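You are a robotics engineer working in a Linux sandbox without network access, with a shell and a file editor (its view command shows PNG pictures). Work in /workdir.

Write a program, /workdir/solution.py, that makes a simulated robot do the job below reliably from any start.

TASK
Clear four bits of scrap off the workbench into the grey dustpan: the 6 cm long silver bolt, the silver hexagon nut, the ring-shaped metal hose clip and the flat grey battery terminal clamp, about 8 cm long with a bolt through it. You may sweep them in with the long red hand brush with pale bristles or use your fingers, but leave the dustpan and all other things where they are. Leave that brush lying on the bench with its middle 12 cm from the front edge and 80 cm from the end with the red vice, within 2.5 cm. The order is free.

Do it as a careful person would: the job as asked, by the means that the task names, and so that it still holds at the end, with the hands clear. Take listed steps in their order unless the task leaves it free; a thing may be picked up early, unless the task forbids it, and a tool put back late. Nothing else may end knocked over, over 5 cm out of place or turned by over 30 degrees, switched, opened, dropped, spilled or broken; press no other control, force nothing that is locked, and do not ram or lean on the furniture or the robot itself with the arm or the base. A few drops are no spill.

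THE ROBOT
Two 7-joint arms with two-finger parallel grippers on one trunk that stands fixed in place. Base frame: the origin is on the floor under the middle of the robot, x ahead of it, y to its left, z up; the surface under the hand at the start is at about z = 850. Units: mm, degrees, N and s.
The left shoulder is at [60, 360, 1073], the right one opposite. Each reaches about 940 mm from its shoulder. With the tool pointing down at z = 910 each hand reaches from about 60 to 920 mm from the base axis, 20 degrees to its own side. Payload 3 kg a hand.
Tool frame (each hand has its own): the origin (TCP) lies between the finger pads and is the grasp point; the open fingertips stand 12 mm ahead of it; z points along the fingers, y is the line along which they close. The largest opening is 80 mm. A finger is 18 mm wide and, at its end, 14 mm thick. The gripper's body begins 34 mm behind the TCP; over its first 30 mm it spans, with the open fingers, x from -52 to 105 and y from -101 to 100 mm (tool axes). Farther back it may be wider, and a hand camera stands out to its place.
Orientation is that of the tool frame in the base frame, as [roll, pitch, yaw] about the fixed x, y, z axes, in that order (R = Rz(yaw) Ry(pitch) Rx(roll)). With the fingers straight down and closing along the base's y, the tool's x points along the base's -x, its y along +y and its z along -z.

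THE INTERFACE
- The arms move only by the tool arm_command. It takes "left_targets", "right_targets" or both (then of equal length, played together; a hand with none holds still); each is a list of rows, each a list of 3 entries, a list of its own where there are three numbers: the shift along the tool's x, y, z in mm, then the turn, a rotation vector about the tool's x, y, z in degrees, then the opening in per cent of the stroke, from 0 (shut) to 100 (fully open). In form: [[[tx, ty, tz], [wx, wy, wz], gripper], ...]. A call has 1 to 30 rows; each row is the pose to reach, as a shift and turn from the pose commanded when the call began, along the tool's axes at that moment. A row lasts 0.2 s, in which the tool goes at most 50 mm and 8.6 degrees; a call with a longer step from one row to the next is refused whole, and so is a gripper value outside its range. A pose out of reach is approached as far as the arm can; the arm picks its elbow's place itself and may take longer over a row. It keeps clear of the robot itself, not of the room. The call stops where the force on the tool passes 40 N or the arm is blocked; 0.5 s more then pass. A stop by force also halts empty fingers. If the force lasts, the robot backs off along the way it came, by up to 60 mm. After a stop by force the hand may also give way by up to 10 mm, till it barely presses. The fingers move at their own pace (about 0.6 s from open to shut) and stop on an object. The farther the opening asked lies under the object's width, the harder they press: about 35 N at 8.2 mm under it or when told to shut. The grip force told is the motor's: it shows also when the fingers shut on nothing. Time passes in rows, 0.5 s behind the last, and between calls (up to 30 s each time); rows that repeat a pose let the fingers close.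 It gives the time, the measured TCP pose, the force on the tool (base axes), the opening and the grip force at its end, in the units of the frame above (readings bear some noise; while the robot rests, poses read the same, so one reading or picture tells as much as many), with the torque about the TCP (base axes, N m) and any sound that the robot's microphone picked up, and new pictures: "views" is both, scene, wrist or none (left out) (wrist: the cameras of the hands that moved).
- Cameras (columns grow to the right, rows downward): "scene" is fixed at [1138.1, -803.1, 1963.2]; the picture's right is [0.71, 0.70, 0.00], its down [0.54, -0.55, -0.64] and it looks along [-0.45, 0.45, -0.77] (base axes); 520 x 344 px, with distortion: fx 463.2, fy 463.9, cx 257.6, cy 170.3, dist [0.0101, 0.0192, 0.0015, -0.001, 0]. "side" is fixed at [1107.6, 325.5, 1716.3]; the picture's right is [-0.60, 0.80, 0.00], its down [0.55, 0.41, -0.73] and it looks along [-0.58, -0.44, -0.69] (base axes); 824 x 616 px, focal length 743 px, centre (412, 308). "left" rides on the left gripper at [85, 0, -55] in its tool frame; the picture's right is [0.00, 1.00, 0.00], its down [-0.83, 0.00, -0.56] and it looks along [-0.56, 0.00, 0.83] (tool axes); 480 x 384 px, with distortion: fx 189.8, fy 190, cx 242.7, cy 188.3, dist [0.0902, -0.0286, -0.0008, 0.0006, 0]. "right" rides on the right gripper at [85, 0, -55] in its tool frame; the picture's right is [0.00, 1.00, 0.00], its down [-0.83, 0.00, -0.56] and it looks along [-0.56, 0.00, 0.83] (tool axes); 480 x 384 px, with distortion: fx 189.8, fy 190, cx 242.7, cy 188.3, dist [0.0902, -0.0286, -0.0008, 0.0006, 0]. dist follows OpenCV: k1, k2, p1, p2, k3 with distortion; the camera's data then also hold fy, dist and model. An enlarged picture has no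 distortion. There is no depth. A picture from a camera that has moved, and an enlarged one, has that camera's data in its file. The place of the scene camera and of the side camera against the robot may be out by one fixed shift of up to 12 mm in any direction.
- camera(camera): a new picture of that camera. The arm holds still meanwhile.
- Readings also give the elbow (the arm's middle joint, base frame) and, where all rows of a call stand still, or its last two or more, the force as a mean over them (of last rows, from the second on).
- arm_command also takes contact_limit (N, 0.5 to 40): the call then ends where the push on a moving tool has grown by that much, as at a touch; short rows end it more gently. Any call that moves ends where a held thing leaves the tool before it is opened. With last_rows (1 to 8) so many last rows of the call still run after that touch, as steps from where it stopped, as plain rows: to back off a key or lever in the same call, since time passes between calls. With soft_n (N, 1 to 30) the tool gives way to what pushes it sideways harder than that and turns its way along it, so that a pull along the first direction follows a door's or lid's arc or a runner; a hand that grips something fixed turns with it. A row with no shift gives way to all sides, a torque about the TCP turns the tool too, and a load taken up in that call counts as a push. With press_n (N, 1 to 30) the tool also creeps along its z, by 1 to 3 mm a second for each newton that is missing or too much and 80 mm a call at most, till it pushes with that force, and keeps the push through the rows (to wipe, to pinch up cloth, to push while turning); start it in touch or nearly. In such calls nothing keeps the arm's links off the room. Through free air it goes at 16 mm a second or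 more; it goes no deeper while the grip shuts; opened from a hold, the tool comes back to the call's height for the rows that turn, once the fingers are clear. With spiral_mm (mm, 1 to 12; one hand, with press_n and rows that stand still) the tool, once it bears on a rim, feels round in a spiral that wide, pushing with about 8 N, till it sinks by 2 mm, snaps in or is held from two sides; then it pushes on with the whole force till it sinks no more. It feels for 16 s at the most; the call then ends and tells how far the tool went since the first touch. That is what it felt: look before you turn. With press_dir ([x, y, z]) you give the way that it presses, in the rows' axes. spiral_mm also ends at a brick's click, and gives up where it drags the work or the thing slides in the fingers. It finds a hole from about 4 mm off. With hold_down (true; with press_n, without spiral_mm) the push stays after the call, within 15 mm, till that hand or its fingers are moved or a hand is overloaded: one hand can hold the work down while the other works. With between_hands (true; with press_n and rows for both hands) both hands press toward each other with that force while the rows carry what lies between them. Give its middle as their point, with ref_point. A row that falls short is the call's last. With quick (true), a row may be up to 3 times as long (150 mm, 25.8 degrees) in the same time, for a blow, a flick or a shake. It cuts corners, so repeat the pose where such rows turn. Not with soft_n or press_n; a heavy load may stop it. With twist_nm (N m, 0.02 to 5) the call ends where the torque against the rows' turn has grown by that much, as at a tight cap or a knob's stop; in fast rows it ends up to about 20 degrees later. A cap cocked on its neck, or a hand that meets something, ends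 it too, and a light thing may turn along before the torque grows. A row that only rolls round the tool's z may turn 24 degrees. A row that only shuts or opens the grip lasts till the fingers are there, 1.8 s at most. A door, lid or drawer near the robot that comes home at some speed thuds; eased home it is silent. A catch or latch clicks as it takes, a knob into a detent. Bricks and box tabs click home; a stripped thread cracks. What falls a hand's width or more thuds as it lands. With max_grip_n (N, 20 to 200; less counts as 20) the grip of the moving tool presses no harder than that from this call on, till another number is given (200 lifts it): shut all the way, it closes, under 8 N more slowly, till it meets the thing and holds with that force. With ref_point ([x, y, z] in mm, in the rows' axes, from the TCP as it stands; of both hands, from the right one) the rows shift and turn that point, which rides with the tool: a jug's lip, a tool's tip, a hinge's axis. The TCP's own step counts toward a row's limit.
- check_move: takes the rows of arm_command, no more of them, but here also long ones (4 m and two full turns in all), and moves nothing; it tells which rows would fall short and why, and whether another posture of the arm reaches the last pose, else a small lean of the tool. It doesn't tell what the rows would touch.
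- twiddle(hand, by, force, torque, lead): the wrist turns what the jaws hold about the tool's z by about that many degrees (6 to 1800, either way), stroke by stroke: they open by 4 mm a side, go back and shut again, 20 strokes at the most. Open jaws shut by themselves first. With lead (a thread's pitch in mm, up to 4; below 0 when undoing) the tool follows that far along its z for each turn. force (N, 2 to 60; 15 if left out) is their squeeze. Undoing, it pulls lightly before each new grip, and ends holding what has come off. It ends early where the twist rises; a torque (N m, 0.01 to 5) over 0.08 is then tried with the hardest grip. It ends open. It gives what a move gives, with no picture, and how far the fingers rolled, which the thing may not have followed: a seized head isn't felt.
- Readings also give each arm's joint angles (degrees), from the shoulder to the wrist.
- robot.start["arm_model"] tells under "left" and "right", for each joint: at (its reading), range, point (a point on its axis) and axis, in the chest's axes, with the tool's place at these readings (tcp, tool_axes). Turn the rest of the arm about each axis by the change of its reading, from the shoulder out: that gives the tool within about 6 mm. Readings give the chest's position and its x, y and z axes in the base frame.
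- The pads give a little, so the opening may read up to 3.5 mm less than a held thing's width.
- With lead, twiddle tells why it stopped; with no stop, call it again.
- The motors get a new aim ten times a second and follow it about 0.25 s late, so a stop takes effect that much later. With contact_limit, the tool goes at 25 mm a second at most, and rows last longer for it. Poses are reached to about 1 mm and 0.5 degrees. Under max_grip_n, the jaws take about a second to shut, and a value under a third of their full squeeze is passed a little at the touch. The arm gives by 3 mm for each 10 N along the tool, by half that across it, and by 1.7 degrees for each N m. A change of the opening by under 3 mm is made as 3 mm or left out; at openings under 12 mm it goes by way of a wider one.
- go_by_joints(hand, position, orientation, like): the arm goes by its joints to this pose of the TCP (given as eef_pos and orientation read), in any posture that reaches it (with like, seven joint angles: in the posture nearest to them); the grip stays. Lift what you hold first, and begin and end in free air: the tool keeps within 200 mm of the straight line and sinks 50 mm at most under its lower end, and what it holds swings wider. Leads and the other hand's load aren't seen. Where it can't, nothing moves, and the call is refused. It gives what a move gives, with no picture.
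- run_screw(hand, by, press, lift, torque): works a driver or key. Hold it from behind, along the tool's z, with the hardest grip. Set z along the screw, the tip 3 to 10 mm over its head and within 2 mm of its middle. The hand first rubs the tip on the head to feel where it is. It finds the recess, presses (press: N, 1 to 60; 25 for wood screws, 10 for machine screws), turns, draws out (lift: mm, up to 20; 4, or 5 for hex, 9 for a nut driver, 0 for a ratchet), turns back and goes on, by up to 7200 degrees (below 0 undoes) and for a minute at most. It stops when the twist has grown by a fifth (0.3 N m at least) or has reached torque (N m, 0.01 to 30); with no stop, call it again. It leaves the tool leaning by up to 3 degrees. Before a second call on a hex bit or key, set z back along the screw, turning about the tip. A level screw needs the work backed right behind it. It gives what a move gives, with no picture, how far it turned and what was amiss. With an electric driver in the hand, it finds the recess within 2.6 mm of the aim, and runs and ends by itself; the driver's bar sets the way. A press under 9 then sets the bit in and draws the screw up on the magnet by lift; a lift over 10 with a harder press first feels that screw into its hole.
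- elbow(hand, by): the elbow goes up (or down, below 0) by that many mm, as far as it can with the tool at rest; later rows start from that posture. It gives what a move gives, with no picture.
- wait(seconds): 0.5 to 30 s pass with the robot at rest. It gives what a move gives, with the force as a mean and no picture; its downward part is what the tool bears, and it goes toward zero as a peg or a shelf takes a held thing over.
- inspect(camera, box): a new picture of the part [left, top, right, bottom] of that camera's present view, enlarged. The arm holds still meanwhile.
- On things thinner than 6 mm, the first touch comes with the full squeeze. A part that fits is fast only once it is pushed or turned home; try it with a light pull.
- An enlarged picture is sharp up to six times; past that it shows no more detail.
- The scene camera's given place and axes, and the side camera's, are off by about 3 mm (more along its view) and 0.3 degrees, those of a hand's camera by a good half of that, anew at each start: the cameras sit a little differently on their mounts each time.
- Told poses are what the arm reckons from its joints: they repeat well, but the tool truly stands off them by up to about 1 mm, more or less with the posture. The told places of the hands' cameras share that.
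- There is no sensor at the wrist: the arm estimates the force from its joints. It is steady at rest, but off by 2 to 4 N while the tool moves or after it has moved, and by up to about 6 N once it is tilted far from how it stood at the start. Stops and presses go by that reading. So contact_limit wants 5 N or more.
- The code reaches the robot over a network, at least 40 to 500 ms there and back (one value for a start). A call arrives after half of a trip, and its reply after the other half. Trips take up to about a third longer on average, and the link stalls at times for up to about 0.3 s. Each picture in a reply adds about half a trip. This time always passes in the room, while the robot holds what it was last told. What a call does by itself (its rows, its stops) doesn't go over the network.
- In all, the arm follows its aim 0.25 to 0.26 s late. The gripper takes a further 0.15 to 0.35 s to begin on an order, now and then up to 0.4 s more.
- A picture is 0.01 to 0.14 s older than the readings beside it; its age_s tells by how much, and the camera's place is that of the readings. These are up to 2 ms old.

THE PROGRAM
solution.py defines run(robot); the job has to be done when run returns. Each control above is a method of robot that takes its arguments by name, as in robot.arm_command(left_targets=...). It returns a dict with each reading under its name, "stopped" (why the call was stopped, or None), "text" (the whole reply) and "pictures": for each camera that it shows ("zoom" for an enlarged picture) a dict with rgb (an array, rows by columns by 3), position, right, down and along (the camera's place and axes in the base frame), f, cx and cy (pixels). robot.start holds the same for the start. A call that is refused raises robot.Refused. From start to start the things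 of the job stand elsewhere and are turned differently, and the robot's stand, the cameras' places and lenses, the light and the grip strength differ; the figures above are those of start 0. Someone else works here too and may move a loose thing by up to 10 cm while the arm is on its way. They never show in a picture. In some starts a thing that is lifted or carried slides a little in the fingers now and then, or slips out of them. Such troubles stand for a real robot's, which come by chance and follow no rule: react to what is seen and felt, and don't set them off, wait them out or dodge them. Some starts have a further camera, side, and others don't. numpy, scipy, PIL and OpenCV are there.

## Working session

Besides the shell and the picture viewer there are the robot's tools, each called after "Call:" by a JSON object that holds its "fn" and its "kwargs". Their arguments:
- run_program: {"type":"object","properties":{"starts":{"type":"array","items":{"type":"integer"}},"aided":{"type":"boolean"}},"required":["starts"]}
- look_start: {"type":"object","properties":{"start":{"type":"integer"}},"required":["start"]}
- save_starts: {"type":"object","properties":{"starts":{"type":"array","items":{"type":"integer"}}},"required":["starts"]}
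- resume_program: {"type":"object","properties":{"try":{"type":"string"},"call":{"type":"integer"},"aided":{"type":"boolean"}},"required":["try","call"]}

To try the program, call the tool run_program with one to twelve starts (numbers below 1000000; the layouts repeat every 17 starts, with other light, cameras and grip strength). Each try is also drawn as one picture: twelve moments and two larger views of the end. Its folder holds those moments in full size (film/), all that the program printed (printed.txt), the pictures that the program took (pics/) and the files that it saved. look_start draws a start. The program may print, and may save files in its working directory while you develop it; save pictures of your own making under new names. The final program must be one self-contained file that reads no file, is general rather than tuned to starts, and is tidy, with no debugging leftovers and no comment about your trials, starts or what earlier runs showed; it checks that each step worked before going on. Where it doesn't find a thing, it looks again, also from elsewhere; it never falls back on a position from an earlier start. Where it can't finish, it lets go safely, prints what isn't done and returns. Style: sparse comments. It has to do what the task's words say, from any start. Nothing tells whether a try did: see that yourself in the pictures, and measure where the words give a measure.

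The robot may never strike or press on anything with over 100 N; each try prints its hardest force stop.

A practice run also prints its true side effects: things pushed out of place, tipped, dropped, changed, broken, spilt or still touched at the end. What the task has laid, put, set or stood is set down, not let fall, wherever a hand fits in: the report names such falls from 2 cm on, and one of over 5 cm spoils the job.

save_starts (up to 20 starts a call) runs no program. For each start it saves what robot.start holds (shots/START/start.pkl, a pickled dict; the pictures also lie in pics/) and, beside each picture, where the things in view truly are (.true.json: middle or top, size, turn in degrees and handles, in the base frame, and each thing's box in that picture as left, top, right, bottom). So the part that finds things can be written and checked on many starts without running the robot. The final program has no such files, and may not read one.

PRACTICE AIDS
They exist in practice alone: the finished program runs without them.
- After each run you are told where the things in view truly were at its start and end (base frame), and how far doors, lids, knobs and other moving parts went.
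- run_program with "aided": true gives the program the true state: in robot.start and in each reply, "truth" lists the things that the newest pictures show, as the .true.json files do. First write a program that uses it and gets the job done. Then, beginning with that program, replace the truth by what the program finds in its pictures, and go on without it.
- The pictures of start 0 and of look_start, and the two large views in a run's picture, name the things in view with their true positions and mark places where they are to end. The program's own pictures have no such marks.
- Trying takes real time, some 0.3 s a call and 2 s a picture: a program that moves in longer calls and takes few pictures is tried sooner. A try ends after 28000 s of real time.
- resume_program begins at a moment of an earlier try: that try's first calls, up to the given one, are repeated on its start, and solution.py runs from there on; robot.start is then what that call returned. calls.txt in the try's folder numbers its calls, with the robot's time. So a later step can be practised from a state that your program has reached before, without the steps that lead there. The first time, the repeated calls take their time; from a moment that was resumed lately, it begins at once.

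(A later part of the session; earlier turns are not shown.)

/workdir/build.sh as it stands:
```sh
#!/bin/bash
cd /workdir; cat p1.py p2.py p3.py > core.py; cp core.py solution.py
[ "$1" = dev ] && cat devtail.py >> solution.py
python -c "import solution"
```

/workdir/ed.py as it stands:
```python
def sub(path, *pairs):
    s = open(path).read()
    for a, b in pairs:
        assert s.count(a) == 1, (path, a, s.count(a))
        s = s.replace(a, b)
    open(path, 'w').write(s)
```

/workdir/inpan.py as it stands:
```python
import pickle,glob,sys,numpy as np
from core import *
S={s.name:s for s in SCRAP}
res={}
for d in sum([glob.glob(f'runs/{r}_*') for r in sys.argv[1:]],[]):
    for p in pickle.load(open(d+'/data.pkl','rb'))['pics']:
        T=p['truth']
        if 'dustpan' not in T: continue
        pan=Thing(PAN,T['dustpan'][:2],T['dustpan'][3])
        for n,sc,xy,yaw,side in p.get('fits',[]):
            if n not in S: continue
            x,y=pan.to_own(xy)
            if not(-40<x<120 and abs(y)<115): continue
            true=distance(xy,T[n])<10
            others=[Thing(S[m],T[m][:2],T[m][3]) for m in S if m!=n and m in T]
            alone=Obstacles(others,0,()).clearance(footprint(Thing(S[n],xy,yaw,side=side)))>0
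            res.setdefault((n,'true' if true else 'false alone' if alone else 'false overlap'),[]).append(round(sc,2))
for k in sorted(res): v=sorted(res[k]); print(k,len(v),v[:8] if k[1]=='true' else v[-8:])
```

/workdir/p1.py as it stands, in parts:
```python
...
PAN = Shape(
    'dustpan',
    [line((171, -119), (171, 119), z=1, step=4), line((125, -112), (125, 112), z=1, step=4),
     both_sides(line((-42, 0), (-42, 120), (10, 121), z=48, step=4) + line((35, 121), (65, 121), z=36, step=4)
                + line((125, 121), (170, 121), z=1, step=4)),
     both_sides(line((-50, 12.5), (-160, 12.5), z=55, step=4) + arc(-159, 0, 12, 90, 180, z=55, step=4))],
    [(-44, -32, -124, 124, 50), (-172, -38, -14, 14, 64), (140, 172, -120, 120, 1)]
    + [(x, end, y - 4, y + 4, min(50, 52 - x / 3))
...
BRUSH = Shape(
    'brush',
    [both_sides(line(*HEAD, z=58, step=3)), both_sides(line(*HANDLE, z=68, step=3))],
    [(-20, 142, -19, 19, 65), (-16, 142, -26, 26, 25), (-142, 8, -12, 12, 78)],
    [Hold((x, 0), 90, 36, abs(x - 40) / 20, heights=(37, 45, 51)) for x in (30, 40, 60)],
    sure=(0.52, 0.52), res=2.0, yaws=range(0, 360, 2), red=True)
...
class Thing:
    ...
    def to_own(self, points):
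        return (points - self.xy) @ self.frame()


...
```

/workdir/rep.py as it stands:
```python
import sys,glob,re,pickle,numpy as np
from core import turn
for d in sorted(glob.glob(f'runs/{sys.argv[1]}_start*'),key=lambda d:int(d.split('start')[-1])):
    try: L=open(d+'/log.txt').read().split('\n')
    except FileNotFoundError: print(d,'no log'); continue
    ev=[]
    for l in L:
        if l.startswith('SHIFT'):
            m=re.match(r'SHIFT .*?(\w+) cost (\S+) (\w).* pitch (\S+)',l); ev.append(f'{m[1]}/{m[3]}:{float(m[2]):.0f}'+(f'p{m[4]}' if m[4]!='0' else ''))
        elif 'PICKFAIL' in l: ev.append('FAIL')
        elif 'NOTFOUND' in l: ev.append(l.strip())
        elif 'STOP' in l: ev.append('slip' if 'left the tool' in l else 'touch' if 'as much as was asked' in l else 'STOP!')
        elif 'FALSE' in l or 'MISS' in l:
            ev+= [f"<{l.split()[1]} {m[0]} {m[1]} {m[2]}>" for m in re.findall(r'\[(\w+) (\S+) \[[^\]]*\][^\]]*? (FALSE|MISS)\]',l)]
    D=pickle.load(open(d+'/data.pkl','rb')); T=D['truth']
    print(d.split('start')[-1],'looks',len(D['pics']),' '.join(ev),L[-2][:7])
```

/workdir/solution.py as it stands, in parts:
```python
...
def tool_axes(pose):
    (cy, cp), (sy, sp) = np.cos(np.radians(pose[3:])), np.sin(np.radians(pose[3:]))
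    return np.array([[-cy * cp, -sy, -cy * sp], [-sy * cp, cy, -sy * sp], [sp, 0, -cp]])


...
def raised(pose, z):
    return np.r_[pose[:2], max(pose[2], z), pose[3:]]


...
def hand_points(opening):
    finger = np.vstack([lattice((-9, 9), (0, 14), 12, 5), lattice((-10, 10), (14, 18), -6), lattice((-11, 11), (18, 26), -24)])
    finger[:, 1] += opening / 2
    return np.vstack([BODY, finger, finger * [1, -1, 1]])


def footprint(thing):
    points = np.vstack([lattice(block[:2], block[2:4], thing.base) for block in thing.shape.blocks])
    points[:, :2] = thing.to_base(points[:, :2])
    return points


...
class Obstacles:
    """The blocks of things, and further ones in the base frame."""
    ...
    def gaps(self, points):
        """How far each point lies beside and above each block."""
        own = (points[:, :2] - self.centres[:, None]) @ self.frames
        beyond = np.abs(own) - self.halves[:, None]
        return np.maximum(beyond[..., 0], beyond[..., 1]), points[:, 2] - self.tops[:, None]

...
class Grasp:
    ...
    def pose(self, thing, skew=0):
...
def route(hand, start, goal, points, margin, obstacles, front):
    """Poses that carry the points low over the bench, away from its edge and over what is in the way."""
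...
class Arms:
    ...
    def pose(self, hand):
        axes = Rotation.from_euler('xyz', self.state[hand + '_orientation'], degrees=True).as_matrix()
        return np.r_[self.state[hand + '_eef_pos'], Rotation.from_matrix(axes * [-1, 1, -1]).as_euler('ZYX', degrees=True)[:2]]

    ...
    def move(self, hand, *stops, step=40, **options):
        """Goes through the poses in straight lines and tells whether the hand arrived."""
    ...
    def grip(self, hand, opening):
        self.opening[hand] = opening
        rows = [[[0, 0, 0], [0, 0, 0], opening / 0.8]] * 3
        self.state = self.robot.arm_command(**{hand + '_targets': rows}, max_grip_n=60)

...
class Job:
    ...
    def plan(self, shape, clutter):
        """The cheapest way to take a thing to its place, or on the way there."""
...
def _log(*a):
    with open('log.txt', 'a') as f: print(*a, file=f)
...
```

```bash
cd /workdir && sed -i 's/Obstacles(others,0,())/Obstacles(others,[])/' inpan.py && python inpan.py 011 012 | sed 's/np.float64//g; s/[()]//g'; for s in 2 4 5 6 7 10 11; do grep -B3 "STOP.*as much" runs/012_start$s/log.txt | grep -v "^--" | cut -c1-105 | sed "s/^/$s /" | tail -8 | grep -v TRUTH; grep -A1 -h "SHIFT" runs/012_start$s/log.txt >/dev/null; done | grep -B1 STOP; grep -A16 "SHIFT hose" runs/012_start11/log.txt | cut -c1-170; grep -A14 "SHIFT bolt" runs/012_start4/log.txt | tail -15 | cut -c1-170
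```

```text
'battery terminal clamp', 'false alone' 13 [0.75, 0.78, 0.8, 0.81, 0.83, 0.84, 0.85, 0.85]
'battery terminal clamp', 'false overlap' 4 [0.57, 0.6, 0.62, 0.69]
'battery terminal clamp', 'true' 21 [1.03, 1.1, 1.1, 1.21, 1.22, 1.23, 1.26, 1.28]
'bolt', 'false overlap' 2 [0.6, 0.73]
'bolt', 'true' 25 [1.26, 1.49, 1.77, 1.79, 1.81, 2.08, 2.31, 2.35]
'hose clip', 'false overlap' 3 [0.56, 0.59, 0.65]
'hose clip', 'true' 24 [1.31, 1.31, 1.31, 1.34, 1.41, 1.41, 1.42, 1.42]
'nut', 'true' 22 [1.19, 1.22, 1.22, 1.22, 1.22, 1.23, 1.23, 1.23]
2     143.4 r 4  [484, -237, 891] [-180, -15, -113] w 13.0 24.0 F [1.1, -0.6, 0.9]  
2     145.6 r 5 g [483, -236, 871] [-180, -15, -113] w 13.0 24.3 F [-0.8, -0.7, 3.0] STOP stopped in row 5 
2     306.6 r 12  [459, -210, 890] [180, 0, 180] w 15.8 24.3 F [0.4, 1.4, 0.6]  
2     308.8 r 5 g [459, -209, 867] [-180, 0, -180] w 15.8 24.3 F [0.0, 0.1, 1.7] STOP stopped in row 5 (rig
4     313.2 r 24  [560, -275, 890] [180, -30, 150] w 56.1 26.0 F [0.3, 0.8, 0.3]  
4     315.0 r 4 g [559, -274, 871] [-180, -30, 150] w 56.1 25.6 F [1.1, 1.6, 1.4] STOP stopped in row 4 (ri
5     259.3 r 20  [638, -383, 909] [-180, 0, -90] w 8.7 20.0 F [-0.2, 1.3, 0.9]  
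5     262.0 r 9 g [639, -383, 868] [-180, 0, -90] w 8.8 20.4 F [1.0, 0.3, 2.6] STOP stopped in row 9 (right
6     210.4 r 15  [492, -295, 880] [180, 0, 150] w 15.5 45.1 F [0.6, 2.1, 2.3]  
6     211.9 r 3 g [492, -295, 868] [-180, 0, 150] w 15.5 44.8 F [0.4, -0.2, 0.8] STOP stopped in row 3 (rig
7     133.1 r 8  [457, -325, 892] [-180, -15, -103] w 12.5 35.4 F [0.5, 0.3, -0.1]  
7     135.1 r 5 g [458, -325, 871] [-180, -15, -103] w 12.5 35.4 F [0.4, 0.3, 0.5] STOP stopped in row 5 (r
7     263.2 r 19  [518, -355, 882] [-180, 0, 100] w 15.3 35.3 F [0.6, 0.0, -0.1]  
7     264.7 r 3 g [519, -354, 869] [180, 0, 100] w 15.3 34.8 F [0.2, 0.7, 1.1] STOP stopped in row 3 (right
10     186.0 r 6  [461, -385, 892] [-180, -15, -107] w 12.7 29.9 F [-0.2, -1.8, 0.4]  
10     188.0 r 5 g [460, -385, 871] [-180, -15, -107] w 12.7 29.7 F [-0.7, 0.4, 1.1] STOP stopped in row 5 (
10     306.6 r 24  [515, -386, 884] [180, 0, -144] w 39.6 30.5 F [0.1, -0.8, 1.1]  
10     308.3 r 4 g [517, -387, 868] [-180, 0, -144] w 39.4 29.4 F [-0.7, -0.7, 1.3] STOP stopped in row 4 (r
11     284.3 r 1  [526, -369, 880] [180, 0, -103] w 15.6 30.4 F [1.2, 1.4, -0.4]  
11     286.1 r 3 g [526, -369, 868] [180, 0, -103] w 15.6 30.3 F [-0.5, 1.1, 1.5] STOP stopped in row 3 (rig
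SHIFT hose clip cost 7.1 right (0, 0) 0 pitch 0 h 1.5 skew 0 [537.0, -19.0, 864.0, -6.0, 0.0] -> pan [80.0, 16.0] [511.0, -416.0, 867.0, 2.0, 0.0]
    220.2 r 7  [537, -19, 965] [180, 0, 174] w 66.1 0.0 F [0.5, 0.9, 0.8]  
    225.4 r 21 g [538, -19, 863] [-180, 0, 174] w 66.1 0.0 F [0.3, 0.4, 1.3]  
    227.5 r 3  [538, -20, 863] [-180, 0, 174] w 41.0 30.8 F [0.4, 0.4, 1.2]  
      TRUTH hose clip [536.0, -20.0, 850.0, 84.0, 863.0] -> [536.0, -20.0, 866.0, 84.0, 879.0] tilt 1
    229.5 r 2  [538, -20, 880] [-180, 0, 174] w 41.0 30.1 F [1.1, 0.7, -1.7]  
      TRUTH hose clip [536.0, -20.0, 866.0, 84.0, 879.0] -> [509.0, -416.0, 868.0, 91.0, 882.0] tilt 1
    234.7 r 21  [510, -416, 882] [180, 0, -178] w 41.0 29.6 F [0.4, 1.3, 0.2]  
      TRUTH hose clip [509.0, -416.0, 868.0, 91.0, 882.0] -> [509.0, -416.0, 854.0, 91.0, 868.0] tilt 1
    236.2 r 3 g [511, -417, 868] [180, 0, -178] w 41.0 29.6 F [0.7, 0.3, 1.6]  
      TRUTH dustpan [493.0, -335.0, 850.0, -88.0, 913.0] -> [493.0, -338.0, 850.0, -88.0, 913.0] tilt 0
    238.2 r 3  [511, -416, 868] [180, 0, -178] w 55.1 0.1 F [0.4, 0.6, 0.9]  
    239.9 r 4  [511, -417, 964] [180, 0, -178] w 55.1 0.0 F [0.8, 1.1, -2.1]  
 find ['dustpan']
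    242.5 r 8  [560, -335, 1165] [-179, -15, 180] w 80.2 0.0 F [0.4, -1.5, -1.0]  
  look 29 [493, -337] 390 [dustpan 1.32 [493, -340] -88 e2.2]
 find ['hose clip']
SHIFT bolt cost 17.4 right (0, 0) 0 pitch 30 h 1.5 skew 0 [471.0, 189.0, 866.0, -86.0, 30.0] -> pan [64.0, 0.0] [560.0, -274.0, 870.0, -30.0, 30.0]
    293.9 l 10  [431, 482, 1178] [-180, 0, 180] w 80.0 0.1 F [-0.6, -2.6, 0.0]  
    299.1 r 23  [468, 189, 965] [180, -30, 94] w 79.8 0.1 F [-0.1, -0.9, 0.1]  
    303.8 r 20 g [471, 188, 867] [180, -30, 94] w 79.8 0.0 F [-0.8, -0.8, -0.2]  
    306.0 r 3  [471, 188, 867] [180, -30, 94] w 56.1 25.5 F [-0.1, -0.3, -0.5]  
      TRUTH bolt [471.0, 191.0, 850.0, 4.0, 868.0] -> [470.0, 190.0, 866.0, 4.0, 884.0] tilt 1
    307.7 r 2  [471, 188, 883] [-180, -30, 94] w 56.1 26.4 F [-2.3, -0.3, -1.1]  
      TRUTH bolt [470.0, 190.0, 866.0, 4.0, 884.0] -> [558.0, -274.0, 873.0, 59.0, 890.0] tilt 0
    313.2 r 24  [560, -275, 890] [180, -30, 150] w 56.1 26.0 F [0.3, 0.8, 0.3]  
      TRUTH bolt [558.0, -274.0, 873.0, 59.0, 890.0] -> [557.0, -273.0, 854.0, 60.0, 872.0] tilt 0
    315.0 r 4 g [559, -274, 871] [-180, -30, 150] w 56.1 25.6 F [1.1, 1.6, 1.4] STOP stopped in row 4 (right hand): the force on the tool changed by as much as was asked;
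    316.5 r 3  [559, -274, 871] [-180, -30, 150] w 71.3 0.1 F [1.0, 1.3, 0.9]  
    317.9 r 4  [560, -274, 965] [-180, -30, 150] w 71.3 0.0 F [0.2, 1.0, -1.2]  
 find ['dustpan']
    320.2 r 8  [628, -210, 1164] [180, -15, -180] w 80.0 0.1 F [-0.1, 0.2, 0.6]  
```

View /workdir/runs/012_start2/film.png

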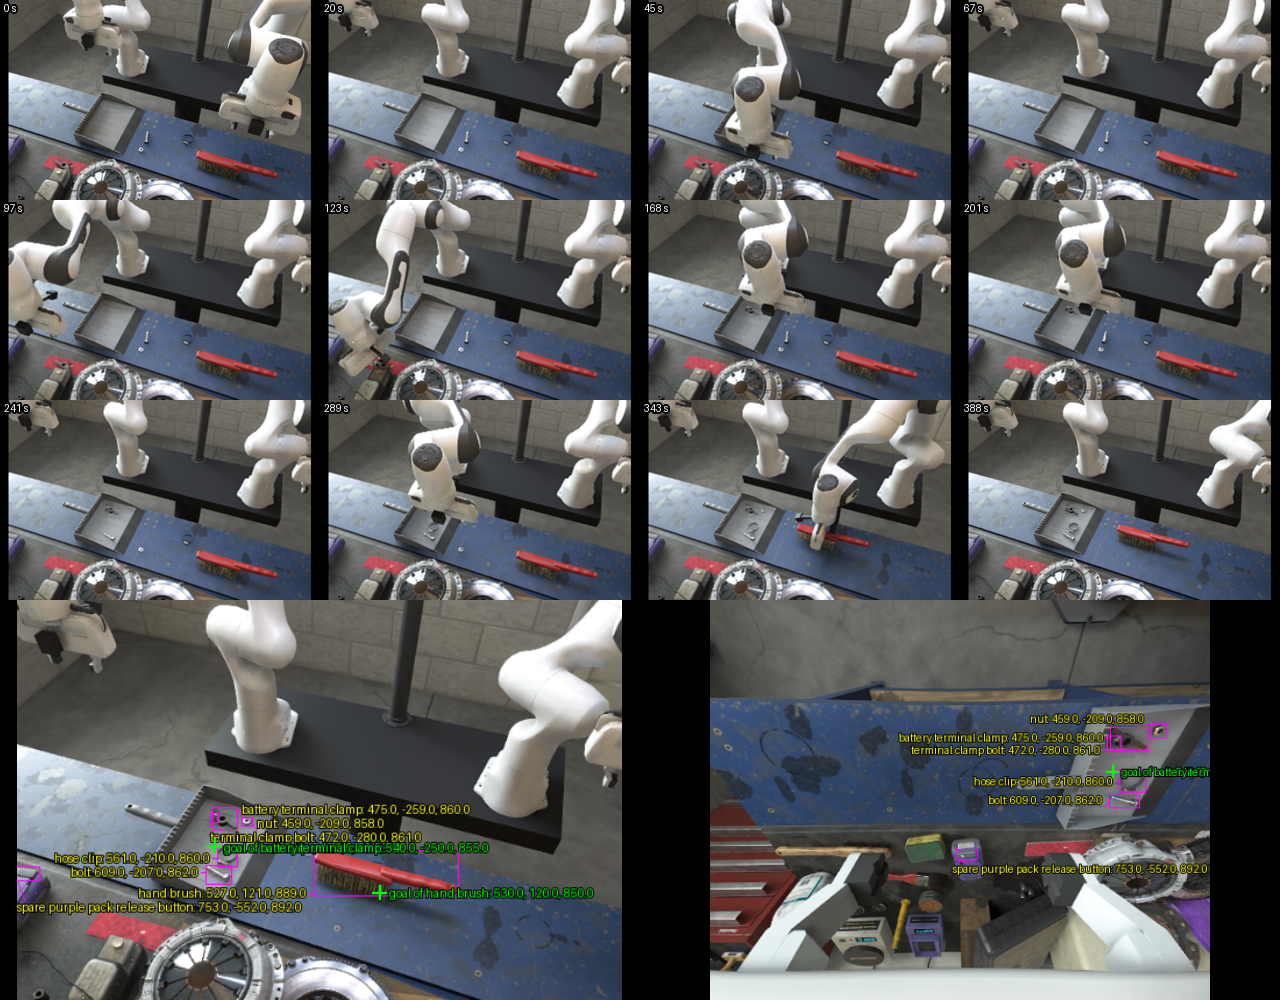

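```bash
cd /workdir && python - <<'E'
from ed import sub
sub('p1.py',('(140, 172, -120, 120, 1)]','(119, 135, -120, 120, 7)]'))
E
cat > exp3.py <<'E'
_dropped = set(); _route = route
def _carry(self, plan, target, _orig=Job.carry):
    if plan.shape is BRUSH or plan.shape in _dropped: return _orig(self, plan, target)
    _dropped.add(plan.shape)
    arms, grasp, hand = self.arms, plan.grasp, plan.grasp.hand
    rng = np.random.default_rng(int(abs(plan.thing.xy[0]) * 1000))
    start, goal, now = grasp.pose(plan.thing), grasp.pose(target), arms.pose(hand)
    load = (footprint(plan.thing) - start[:3]) @ tool_axes(start)
    margin = 10 + np.hypot(*load[:, :2].T).max() / 5
    points = np.vstack([load, hand_points(grasp.hold.width)])
    poses = route(hand, np.r_[now[:2], start[2], now[3:]], goal, points, margin, plan.obstacles, self.front)
    pan = self.things[PAN]
    d = np.array([Obstacles([pan], []).gaps(p[None, :3])[0].min() for p in poses])
    w = np.exp(-np.abs(d - 10) / 25) + 0.03; w[0] = 0
    k = rng.choice(len(poses), p=w / w.sum())
    arms.move(hand, raised(poses[0], now[2]), step=10); arms.move(hand, *poses[1:k + 1], step=35)
    _log('DROP', plan.shape.name, 'pan', pan.to_own(poses[k][:2]).round(), 'height', round(poses[k][2] - start[2]))
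    arms.grip(hand, min(80, grasp.hold.width + 25))
    return False
Job.carry = _carry
E
./build.sh dev; cat exp3.py >> solution.py; python -c "import solution"; python - <<'E'
from ed import sub
sub('/workdir/rep.py',("        elif 'PICKFAIL'","        elif l.startswith('DROP'): ev.append('DROP'+l[l.index(' pan')+4:].replace('.','').replace('height ','h'))\n        elif 'PICKFAIL'"),
("elif 'STOP' in l: ev","elif 'STOP' in l and 'as much as was asked' in l and not re.search(r' w (\\S+) 0\\.\\d F',l): pass\n        elif 'STOP' in l: ev"))
E
```

```text
(no output)
```

Call:
{"fn": "run_program", "kwargs": {"starts": [3,8,14,15,16,0], "aided": true}}

```text
start 3: the program ran to its end; ended at 943 s after 489 calls; force stops 0; side effects: none; picture: runs/013_start3/film.png
truly, at the start (base frame, mm): bolt middle [621.0, -10.0, 859.0], turned -81.0 degrees; dustpan top [510.0, -300.0, 855.0], turned -90.0 degrees; nut middle [372.0, -27.0, 854.0], turned 64.0 degrees; hose clip middle [423.0, 148.0, 856.0], turned 33.0 degrees; battery terminal clamp middle [732.0, -308.0, 859.0], turned -98.0 degrees; hand brush middle [505.0, 312.0, 889.0], turned -90.0 degrees; workbench top top [880.0, -70.0, 850.0], turned -90.0 degrees; dustpan middle [510.0, -262.0, 882.0], turned -90.0 degrees; purple battery pack release button middle [773.0, 316.0, 895.0], slid to -0.0 (shut 0.0, open 3.0); small washer middle [674.0, 260.0, 853.0], turned -90.0 degrees; cover bolt middle [759.0, 225.0, 884.0], turned -90.0 degrees; black card end middle [715.0, 268.0, 853.0], turned to 0.0 degrees (shut 0.0, open 150.0); cover bolt middle [670.0, 136.0, 884.0], turned -90.0 degrees; round cream release button middle [774.0, -286.0, 900.0], slid to -0.0 (shut 0.0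, open 4.0); terminal clamp bolt middle [731.0, -288.0, 861.0], turned to -0.0 degrees (shut 0.0, open 720.0); plastic tag middle [681.0, -169.0, 851.0], turned -90.0 degrees
truly, at the end (base frame, mm): bolt middle [603.0, -191.0, 878.0], turned 95.0 degrees; dustpan top [510.0, -300.0, 855.0], turned -90.0 degrees; nut middle [430.0, -344.0, 858.0], turned 29.0 degrees; hose clip middle [511.0, -329.0, 860.0], turned 62.0 degrees; battery terminal clamp middle [590.0, -308.0, 860.0], turned -91.0 degrees; hand brush middle [481.0, 121.0, 889.0], turned -90.0 degrees; workbench top top [880.0, -70.0, 850.0], turned -90.0 degrees; spare purple pack release button middle [703.0, -552.0, 892.0], slid to -0.0 (shut 0.0, open 3.0); parts scale tare button middle [689.0, 520.0, 869.0], slid to -0.0 (shut 0.0, open 2.0); dustpan middle [510.0, -262.0, 882.0], turned -90.0 degrees; vice jaw middle [370.0, 810.0, 920.0], slid to 0.0 (shut 0.0, open 80.0); sponge middle [710.0, -660.0, 866.0]; spare purple pack middle [750.0, -545.0, 875.0], turned -82.0 degrees; terminal clamp bolt middle [586.0, -288.0, 862.0], turned to -0.0 degrees (shut 0.0, open 720.0)
truly, parts that move: purple battery pack release button slides from 0 (shut) to 3 (open) mm: -0 at the start, -0 to -0 on the way, -0 at the end; black card end turns from 0 (shut) to 150 (open) degrees: 0 at the start, 0 to 0 on the way, 0 at the end; round cream release button slides from 0 (shut) to 4 (open) mm: -0 at the start, -0 to -0 on the way, -0 at the end; terminal clamp bolt turns from 0 (shut) to 720 (open) degrees: -0 at the start, -0 to -0 on the way, -0 at the end; black card end turns from 0 (shut) to 150 (open) degrees: 0 at the start, 0 to 0 on the way, 0 at the end; parts scale tare button slides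 from 0 (shut) to 2 (open) mm: -0 at the start, -0 to -0 on the way, -0 at the end; black card end turns from 0 (shut) to 150 (open) degrees: 0 at the start, 0 to 0 on the way, 0 at the end; vice jaw slides from 0 (shut) to 80 (open) mm: 0 at the start, 0 to 0 on the way, 0 at the end
Not done: the bolt was not found

start 8: the program ran to its end; ended at 556 s after 192 calls; force stops 0; side effects: none; picture: runs/013_start8/film.png
truly, at the start (base frame, mm): bolt middle [535.0, 69.0, 859.0], turned -134.0 degrees; dustpan top [563.0, -212.0, 855.0], turned 90.0 degrees; nut middle [551.0, 147.0, 854.0], turned 173.0 degrees; hose clip middle [570.0, -27.0, 856.0], turned 65.0 degrees; battery terminal clamp middle [782.0, -258.0, 859.0], turned -98.0 degrees; hand brush middle [638.0, 351.0, 889.0], turned -90.0 degrees; dustpan middle [563.0, -250.0, 882.0], turned 90.0 degrees; cover bolt middle [720.0, 186.0, 884.0], turned -90.0 degrees; small washer middle [724.0, 310.0, 853.0], turned -90.0 degrees; plastic tag middle [731.0, -119.0, 851.0], turned -90.0 degrees; round cream release button middle [824.0, -236.0, 900.0], slid to -0.0 (shut 0.0, open 4.0); black card end middle [765.0, 318.0, 853.0], turned to 0.0 degrees (shut 0.0, open 150.0); terminal clamp bolt middle [781.0, -238.0, 861.0], turned to -0.0 degrees (shut 0.0, open 720.0); cover bolt middle [809.0, 275.0, 884.0], turned -90.0 degrees; red box flap middle [777.0, -240.0, 851.0], turned -90.0 degrees; pressure plate middle [836.0, -61.0, 894.0], turned -90.0 degrees
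truly, at the end (base frame, mm): bolt middle [481.0, -190.0, 862.0], turned -89.0 degrees; dustpan top [561.0, -218.0, 855.0], turned 89.0 degrees; nut middle [514.0, -172.0, 858.0], turned -180.0 degrees; hose clip middle [628.0, -197.0, 860.0], turned 90.0 degrees; battery terminal clamp middle [574.0, -216.0, 860.0], turned -97.0 degrees; hand brush middle [529.0, 166.0, 889.0], turned -90.0 degrees; spare purple pack release button middle [753.0, -502.0, 892.0], slid to -0.0 (shut 0.0, open 3.0); parts scale tare button middle [739.0, 570.0, 869.0], slid to -0.0 (shut 0.0, open 2.0)
truly, parts that move: round cream release button slides from 0 (shut) to 4 (open) mm: -0 at the start, -0 to -0 on the way, -0 at the end; black card end turns from 0 (shut) to 150 (open) degrees: 0 at the start, 0 to 0 on the way, 0 at the end; terminal clamp bolt turns from 0 (shut) to 720 (open) degrees: -0 at the start, -0 to -0 on the way, 0 at the end; purple battery pack release button slides from 0 (shut) to 3 (open) mm: -0 at the start, -0 to -0 on the way, -0 at the end; spare purple pack release button slides from 0 (shut) to 3 (open) mm: -0 at the start, -0 to -0 on the way, -0 at the end; parts scale tare button slides from 0 (shut) to 2 (open) mm: -0 at the start, -0 to -0 on the way, -0 at the end; vice jaw slides from 0 (shut) to 80 (open) mm: 0 at the start, 0 to 0 on the way, 0 at the end; vice screw bar turns from 0 (shut) to 200 (open) degrees: 0 at the start, 0 to 0 on the way, 0 at the end
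Done: the scrap is in the dustpan and the brush is at its place.

start 14: the program ran to its end; ended at 1244 s after 555 calls; force stops 0; side effects: none; picture: runs/013_start14/film.png
truly, at the start (base frame, mm): bolt middle [512.0, 4.0, 859.0], turned -157.0 degrees; dustpan top [543.0, -479.0, 855.0], turned -79.0 degrees; nut middle [500.0, 107.0, 854.0], turned 88.0 degrees; hose clip middle [607.0, 63.0, 856.0], turned 40.0 degrees; battery terminal clamp middle [782.0, -308.0, 859.0], turned -98.0 degrees; hand brush middle [614.0, 300.0, 889.0], turned -90.0 degrees; workbench top top [930.0, -70.0, 850.0], turned -90.0 degrees; cover bolt middle [720.0, 136.0, 884.0], turned -90.0 degrees; small washer middle [724.0, 260.0, 853.0], turned -90.0 degrees; cover bolt middle [809.0, 225.0, 884.0], turned -90.0 degrees; black card end middle [765.0, 268.0, 853.0], turned to 0.0 degrees (shut 0.0, open 150.0); cover bolt middle [753.0, 16.0, 884.0], turned -90.0 degrees; plastic tag middle [730.0, 65.0, 851.0], turned -90.0 degrees; purple battery pack release button middle [823.0, 316.0, 895.0], slid to -0.0 (shut 0.0, open 3.0); flywheel middle [841.0, 104.0, 875.0], turned -90.0 degrees; flattened wiper sleeve middle [830.0, 266.0, 853.0], turned -90.0 degrees
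truly, at the end (base frame, mm): bolt middle [625.0, -402.0, 862.0], turned 116.0 degrees; dustpan top [538.0, -468.0, 855.0], turned -79.0 degrees; nut middle [629.0, -504.0, 858.0], turned 70.0 degrees; hose clip middle [692.0, -358.0, 864.0], turned 141.0 degrees; battery terminal clamp middle [673.0, -382.0, 856.0], turned -97.0 degrees; hand brush middle [530.0, 118.0, 889.0], turned -90.0 degrees; workbench top top [930.0, -70.0, 850.0], turned -90.0 degrees; dustpan middle [531.0, -431.0, 882.0], turned -79.0 degrees; vice jaw middle [420.0, 810.0, 920.0], slid to 0.0 (shut 0.0, open 80.0); spare purple pack release button middle [753.0, -552.0, 892.0], slid to -0.0 (shut 0.0, open 3.0); parts scale tare button middle [739.0, 520.0, 869.0], slid to -0.0 (shut 0.0, open 2.0); vice screw bar middle [345.0, 810.0, 896.0], turned to 0.0 degrees (shut 0.0, open 200.0); terminal clamp bolt middle [672.0, -361.0, 858.0], turned to 0.0 degrees (shut 0.0, open 720.0)
truly, parts that move: black card end turns from 0 (shut) to 150 (open) degrees: 0 at the start, 0 to 0 on the way, 0 at the end; purple battery pack release button slides from 0 (shut) to 3 (open) mm: -0 at the start, -0 to -0 on the way, -0 at the end; vice jaw slides from 0 (shut) to 80 (open) mm: 0 at the start, 0 to 0 on the way, 0 at the end; parts scale tare button slides from 0 (shut) to 2 (open) mm: -0 at the start, -0 to -0 on the way, -0 at the end; spare purple pack release button slides from 0 (shut) to 3 (open) mm: -0 at the start, -0 to -0 on the way, -0 at the end; vice screw bar turns from 0 (shut) to 200 (open) degrees: 0 at the start, 0 to 0 on the way, 0 at the end; round cream release button slides from 0 (shut) to 4 (open) mm: -0 at the start, -0 to -0 on the way, -0 at the end; terminal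 clamp bolt turns from 0 (shut) to 720 (open) degrees: -0 at the start, -0 to -0 on the way, 0 at the end
Not done: the hose clip was not found; the bolt is not in the dustpan; the battery terminal clamp is not in the dustpan

start 15: the program ran to its end; ended at 925 s after 358 calls; force stops 0; side effects: none; picture: runs/013_start15/film.png
truly, at the start (base frame, mm): bolt middle [455.0, -34.0, 859.0], turned 133.0 degrees; dustpan top [522.0, -390.0, 855.0], turned -95.0 degrees; nut middle [621.0, -144.0, 854.0], turned -57.0 degrees; hose clip middle [495.0, 178.0, 856.0], turned -53.0 degrees; battery terminal clamp middle [782.0, -358.0, 859.0], turned -98.0 degrees; hand brush middle [672.0, 288.0, 889.0], turned -90.0 degrees; workbench top top [930.0, -120.0, 850.0], turned -90.0 degrees; cover bolt middle [720.0, 86.0, 884.0], turned -90.0 degrees; cover bolt middle [809.0, 175.0, 884.0], turned -90.0 degrees; small washer middle [724.0, 210.0, 853.0], turned -90.0 degrees; purple battery pack release button middle [823.0, 266.0, 895.0], slid to -0.0 (shut 0.0, open 3.0); black card end middle [765.0, 218.0, 853.0], turned to 0.0 degrees (shut 0.0, open 150.0); flattened wiper sleeve middle [830.0, 216.0, 853.0], turned -90.0 degrees; cover bolt middle [753.0, -34.0, 884.0], turned -90.0 degrees; plastic tag middle [730.0, 15.0, 851.0], turned -90.0 degrees; flywheel middle [841.0, 54.0, 875.0], turned -90.0 degrees
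truly, at the end (base frame, mm): bolt middle [589.0, -442.0, 863.0], turned 79.0 degrees; dustpan top [513.0, -403.0, 855.0], turned -99.0 degrees; nut middle [595.0, -282.0, 854.0], turned -59.0 degrees; hose clip middle [442.0, -416.0, 860.0], turned -127.0 degrees; battery terminal clamp middle [522.0, -420.0, 860.0], turned -92.0 degrees; hand brush middle [530.0, 69.0, 889.0], turned -90.0 degrees; workbench top top [930.0, -120.0, 850.0], turned -90.0 degrees; dustpan middle [519.0, -366.0, 882.0], turned -99.0 degrees; terminal clamp bolt middle [519.0, -400.0, 862.0], turned to -0.0 degrees (shut 0.0, open 720.0); vice jaw middle [420.0, 760.0, 920.0], slid to 0.0 (shut 0.0, open 80.0); vice screw bar middle [345.0, 760.0, 896.0], turned to 0.0 degrees (shut 0.0, open 200.0); spare purple pack release button middle [753.0, -602.0, 892.0], slid to -0.0 (shut 0.0, open 3.0); parts scale tare button middle [739.0, 470.0, 869.0], slid to -0.0 (shut 0.0, open 2.0)
truly, parts that move: purple battery pack release button slides from 0 (shut) to 3 (open) mm: -0 at the start, -0 to -0 on the way, -0 at the end; black card end turns from 0 (shut) to 150 (open) degrees: 0 at the start, 0 to 0 on the way, 0 at the end; vice jaw slides from 0 (shut) to 80 (open) mm: 0 at the start, 0 to 0 on the way, 0 at the end; vice screw bar turns from 0 (shut) to 200 (open) degrees: 0 at the start, 0 to 0 on the way, 0 at the end; parts scale tare button slides from 0 (shut) to 2 (open) mm: -0 at the start, -0 to -0 on the way, -0 at the end; spare purple pack release button slides from 0 (shut) to 3 (open) mm: -0 at the start, -0 to -0 on the way, -0 at the end; round cream release button slides from 0 (shut) to 4 (open) mm: -0 at the start, -0 to -0 on the way, -0 at the end; terminal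 clamp bolt turns from 0 (shut) to 720 (open) degrees: -0 at the start, -0 to -0 on the way, -0 at the end
Not done: the nut is not in the dustpan

start 16: the program ran to its end; ended at 1087 s after 482 calls; force stops 0; side effects: dustpan was pushed out of place; spare pack was pushed out of place; picture: runs/013_start16/film.png
truly, at the start (base frame, mm): bolt middle [586.0, -10.0, 859.0], turned -125.0 degrees; dustpan top [560.0, -300.0, 855.0], turned -90.0 degrees; nut middle [546.0, 47.0, 854.0], turned -134.0 degrees; hose clip middle [462.0, 165.0, 856.0], turned -155.0 degrees; battery terminal clamp middle [782.0, -308.0, 859.0], turned -98.0 degrees; hand brush middle [526.0, 319.0, 889.0], turned -90.0 degrees; workbench top top [930.0, -70.0, 850.0], turned -90.0 degrees; cover bolt middle [720.0, 136.0, 884.0], turned -90.0 degrees; dustpan middle [560.0, -262.0, 882.0], turned -90.0 degrees; small washer middle [724.0, 260.0, 853.0], turned -90.0 degrees; round cream release button middle [824.0, -286.0, 900.0], slid to -0.0 (shut 0.0, open 4.0); plastic tag middle [730.0, 65.0, 851.0], turned -90.0 degrees; cover bolt middle [753.0, 16.0, 884.0], turned -90.0 degrees; plastic tag middle [731.0, -169.0, 851.0], turned -90.0 degrees; cover bolt middle [809.0, 225.0, 884.0], turned -90.0 degrees; terminal clamp bolt middle [781.0, -288.0, 861.0], turned to -0.0 degrees (shut 0.0, open 720.0)
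truly, at the end (base frame, mm): bolt middle [534.0, -399.0, 860.0], turned 177.0 degrees; dustpan top [624.0, -340.0, 856.0], turned 86.0 degrees; nut middle [676.0, -395.0, 858.0], turned 85.0 degrees; hose clip middle [630.0, -349.0, 861.0], turned 15.0 degrees; battery terminal clamp middle [717.0, -371.0, 861.0], turned 67.0 degrees; hand brush middle [532.0, 117.0, 889.0], turned -90.0 degrees; workbench top top [930.0, -70.0, 850.0], turned -90.0 degrees; vice jaw middle [420.0, 810.0, 920.0], slid to 0.0 (shut 0.0, open 80.0); dustpan middle [621.0, -378.0, 883.0], turned 86.0 degrees; parts scale tare button middle [739.0, 520.0, 869.0], slid to -0.0 (shut 0.0, open 2.0); vice screw bar middle [345.0, 810.0, 896.0], turned to 0.0 degrees (shut 0.0, open 200.0)
truly, parts that move: round cream release button slides from 0 (shut) to 4 (open) mm: -0 at the start, -0 to -0 on the way, -0 at the end; terminal clamp bolt turns from 0 (shut) to 720 (open) degrees: -0 at the start, -0 to -0 on the way, -0 at the end; black card end turns from 0 (shut) to 150 (open) degrees: 0 at the start, 0 to 0 on the way, 0 at the end; spare purple pack release button slides from 0 (shut) to 3 (open) mm: -0 at the start, -0 to -0 on the way, -0 at the end; purple battery pack release button slides from 0 (shut) to 3 (open) mm: -0 at the start, -0 to -0 on the way, -0 at the end; vice jaw slides from 0 (shut) to 80 (open) mm: 0 at the start, 0 to 0 on the way, 0 at the end; parts scale tare button slides from 0 (shut) to 2 (open) mm: -0 at the start, -0 to -0 on the way, -0 at the end; vice screw bar turns from 0 (shut) to 200 (open) degrees: 0 at the start, 0 to 0 on the way, 0 at the end
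Done: the scrap is in the dustpan and the brush is at its place.

start 0: the program ran to its end; ended at 462 s after 189 calls; force stops 0; side effects: none; picture: runs/013_start0/film.png
truly, at the start (base frame, mm): bolt middle [562.0, -74.0, 859.0], turned 37.0 degrees; dustpan top [628.0, -447.0, 855.0], turned 89.0 degrees; nut middle [625.0, -57.0, 854.0], turned 137.0 degrees; hose clip middle [681.0, -177.0, 856.0], turned -139.0 degrees; battery terminal clamp middle [832.0, -358.0, 859.0], turned -98.0 degrees; hand brush middle [514.0, 218.0, 889.0], turned -90.0 degrees; cover bolt middle [770.0, 86.0, 884.0], turned -90.0 degrees; dustpan middle [627.0, -485.0, 882.0], turned 89.0 degrees; cover bolt middle [803.0, -34.0, 884.0], turned -90.0 degrees; plastic tag middle [780.0, 15.0, 851.0], turned -90.0 degrees; small washer middle [774.0, 210.0, 853.0], turned -90.0 degrees; cover bolt middle [859.0, 175.0, 884.0], turned -90.0 degrees; black card end middle [815.0, 218.0, 853.0], turned to 0.0 degrees (shut 0.0, open 150.0); flywheel middle [891.0, 54.0, 875.0], turned -90.0 degrees; purple battery pack release button middle [873.0, 266.0, 895.0], slid to -0.0 (shut 0.0, open 3.0)
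truly, at the end (base frame, mm): bolt middle [705.0, -432.0, 860.0], turned -94.0 degrees; dustpan top [625.0, -454.0, 855.0], turned 89.0 degrees; nut middle [601.0, -399.0, 858.0], turned -4.0 degrees; hose clip middle [640.0, -426.0, 860.0], turned -150.0 degrees; battery terminal clamp middle [565.0, -423.0, 860.0], turned 62.0 degrees; hand brush middle [583.0, 68.0, 889.0], turned -90.0 degrees; terminal clamp bolt middle [559.0, -442.0, 862.0], turned to -0.0 degrees (shut 0.0, open 720.0); vice jaw middle [470.0, 760.0, 920.0], slid to 0.0 (shut 0.0, open 80.0); dustpan middle [624.0, -492.0, 882.0], turned 89.0 degrees; vice screw bar middle [395.0, 760.0, 896.0], turned to 0.0 degrees (shut 0.0, open 200.0)
truly, parts that move: black card end turns from 0 (shut) to 150 (open) degrees: 0 at the start, 0 to 0 on the way, 0 at the end; purple battery pack release button slides from 0 (shut) to 3 (open) mm: -0 at the start, -0 to -0 on the way, -0 at the end; vice jaw slides from 0 (shut) to 80 (open) mm: 0 at the start, 0 to 0 on the way, 0 at the end; vice screw bar turns from 0 (shut) to 200 (open) degrees: 0 at the start, 0 to 0 on the way, 0 at the end; parts scale tare button slides from 0 (shut) to 2 (open) mm: -0 at the start, -0 to -0 on the way, -0 at the end; round cream release button slides from 0 (shut) to 4 (open) mm: -0 at the start, -0 to -0 on the way, -0 at the end; terminal clamp bolt turns from 0 (shut) to 720 (open) degrees: -0 at the start, -0 to -0 on the way, -0 at the end; spare purple pack release button slides from 0 (shut) to 3 (open) mm: -0 at the start, -0 to -0 on the way, -0 at the end
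Done: the scrap is in the dustpan and the brush is at its place.
```

```bash
cd /workdir && python rep.py 013 | sed 's/<[0-9]* \(\w*\) \([0-9.]*\) MISS>/m\2/g' | cut -c1-900; for s in 3 8 14 15 16 0; do grep -A4 "^DROP" runs/013_start$s/log.txt | grep "DROP\|TRUTH" | sed 's/\.0//g; s/ *TRUTH//; s/\[[^]]*\] ->/->/' | tr '\n' ' ' | sed 's/DROP/\n  /g' | cut -c1-200; echo; done
```

```text
0 looks 58 clamp/r:9p15 DROP [116 -30] h26 clamp/r:10 bolt/r:5 DROP [211 -11] h19 bolt/r:4 clip/r:9 DROP [276 -48] h16 clip/r:8 nut/r:10 DROP [86  4] h28 brush/l:3 cpu 130
3 looks 206 clamp/r:8p15 DROP [70 79] h54 bolt/r:9 DROP [-57  93] h66 m0.15 m0.32 m0.35 NOTFOUND ['bolt'] nut/r:2 FAIL nut/l:3 DROP [-175  -64] h24 nut/r:6p-15 clip/r:12 DROP [66  3] h21 brush/l:3 m0.22 m0.38 m0.30 NOTFOUND ['bolt'] cpu 193
8 looks 52 clamp/r:12 DROP [ 18 -12] h27 bolt/l:4 DROP [108  77] h28 bolt/r:7p15 slip bolt/r:7p15 slip bolt/r:6 clip/r:7 slip DROP [100 -51] h33 nut/r:4 DROP [119 -79] h20 clip/r:10 touch nut/r:18 brush/l:4 cpu 157
14 looks 220 clamp/r:7p15 DROP [-13 139] h69 bolt/r:5 DROP [-6 98] h67 clip/r:6 FAIL clip/r:6 DROP [-49 112] h66 m0.60 m0.55 m0.52 NOTFOUND ['hose clip'] nut/r:3 DROP [125  51] h20 nut/r:18p-15 clamp/r:38p15 touch FAIL clamp/r:39p-15 touch FAIL brush/l:4 clamp/r:41p-15 touch FAIL clamp/r:42p15 touch FAIL clamp/r:43p30 touch FAIL clamp/r:43p-15 touch FAIL clamp/r:39 touch FAIL clamp/r:40p15 touch FAIL clamp/r:45 touch FAIL clamp/r:42p-15 touch FAIL clamp/r:46 touch FAIL clamp/r:46p-15 touch FAIL clamp/r:47p30 touch FAIL clamp/r:48p30 touch FAIL clamp/r:49 touch FAIL cpu 291
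15 looks 123 clamp/r:8p15 DROP [79 13] h22 bolt/r:4 DROP [-218  -57] h28 bolt/r:5 clip/r:6 DROP [-225   63] h24 clip/r:6 nut/r:7 DROP [-79  64] h61 brush/l:4 nut/r:39 touch FAIL nut/r:42p-15 touch FAIL nut/r:42 touch FAIL nut/r:43 touch FAIL nut/r:43p15 touch FAIL nut/r:44p15 touch FAIL nut/r:45p30 touch FAIL nut/r:46 touch FAIL nut/r:46p30 touch FAIL nut/r:47p15 touch FAIL nut/r:46p-15 touch FAIL nut/r:46p-15 touch FAIL nut/r:46p15 touch FAIL nut/r:48p-15 touch FAIL nut/r:48p30 touch FAIL nut/r:49p15 touch FAIL nut/r:49p30 touch FAIL nut/r:50p15 touch FAIL nut/r:49p-15 touch FAIL nut/r:50p30 touch FAIL nut/r:50p-15 touch FAIL nut/r:50 touch FAIL nut/r:49p-15 touch FAIL cpu 253
16 looks 172 clamp/r:7p15 DROP [ 70 159] h69 clamp/r:14p15 bolt/r:8 DROP [-17  80] h67 m0.46 m0.59 m0.54 <73 bolt 1.08 FALSE> nut/r:3 DROP [-80  80] h61 clip/r:10p-15 DROP [45 58] h36 brush/l:3 nut/r:40 touch FAIL nut/r:42 touch FAIL nut/r:40p15 touch FAIL nut/r:42 touch FAIL nut/r:36p15 touch FAIL nut/r:40p15 touch FAIL nut/r:40p15 bolt/r:36 FAIL bolt/r:24 nut/r:11p15 bolt/r:24 FAIL bolt/r:25 FAIL bolt/r:27 FAIL bolt/r:24 FAIL bolt/r:26 cpu 270

   battery terminal clamp pan [70. 79.] height 54  battery terminal clamp -> [590, -308, 853, -91, 867] tilt 0 
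   bolt pan [-57.  93.] height 66  bolt -> [603, -191, 849, 94, 908] tilt 94 
   nut pan [-175.  -64.] height 24  nut -> [443, -89, 850, 48, 858] tilt 0 
   hose clip pan [66.  3.] height 21  hose clip -> [507, -327, 854, 62, 867] tilt 0 


   battery terminal clamp pan [ 18. -12.] height 27  battery terminal clamp -> [576, -210, 853, -95, 867] tilt 0 
   bolt pan [108.  77.] height 28  bolt -> [492, -154, 849, -101, 876] tilt 60 
   hose clip pan [100. -51.] height 33 
   nut pan [119. -79.] height 20  nut -> [641, -133, 854, 179, 862] tilt 0 


   battery terminal clamp pan [-13. 139.] height 69  battery terminal clamp -> [673, -382, 850, -98, 863] tilt 0 
   bolt pan [-6. 98.] height 67  bolt -> [631, -412, 853, 117, 871] tilt 0 
   hose clip pan [-49. 112.] height 66  hose clip -> [689, -361, 837, 141, 892] tilt 56 
   nut pan [125.  51.] height 20  nut -> [605, -546, 854, 68, 862] tilt 0 


   battery terminal clamp pan [79. 13.] height 22  battery terminal clamp -> [532, -408, 854, -88, 867] tilt 0 
   bolt pan [-218.  -57.] height 28  bolt -> [484, -125, 850, 125, 867] tilt 0 
   hose clip pan [-225.   63.] height 24  hose clip -> [607, -136, 848, -71, 872] tilt 11 
   nut pan [-79.  64.] height 61  nut -> [595, -282, 850, -59, 858] tilt 0 


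   battery terminal clamp pan [ 70. 159.] height 69  battery terminal clamp -> [726, -309, 850, -100, 863] tilt 0 
   bolt pan [-17.  80.] height 67  bolt -> [670, -239, 851, 58, 910] tilt 100 
   nut pan [-80.  80.] height 61  nut -> [639, -184, 850, -125, 858] tilt 0 
   hose clip pan [45. 58.] height 36  hose clip -> [620, -307, 853, 168, 866] tilt 1 


   battery terminal clamp pan [116. -30.] height 26  battery terminal clamp -> [636, -366, 853, -14, 872] tilt 8 
   bolt pan [211. -11.] height 19  bolt -> [637, -303, 839, -21, 872] tilt 120 
   hose clip pan [276. -48.] height 16  hose clip -> [679, -221, 850, -139, 862] tilt 0 
   nut pan [86.  4.] height 28  nut -> [601, -399, 854, -4, 862] tilt 180 
```

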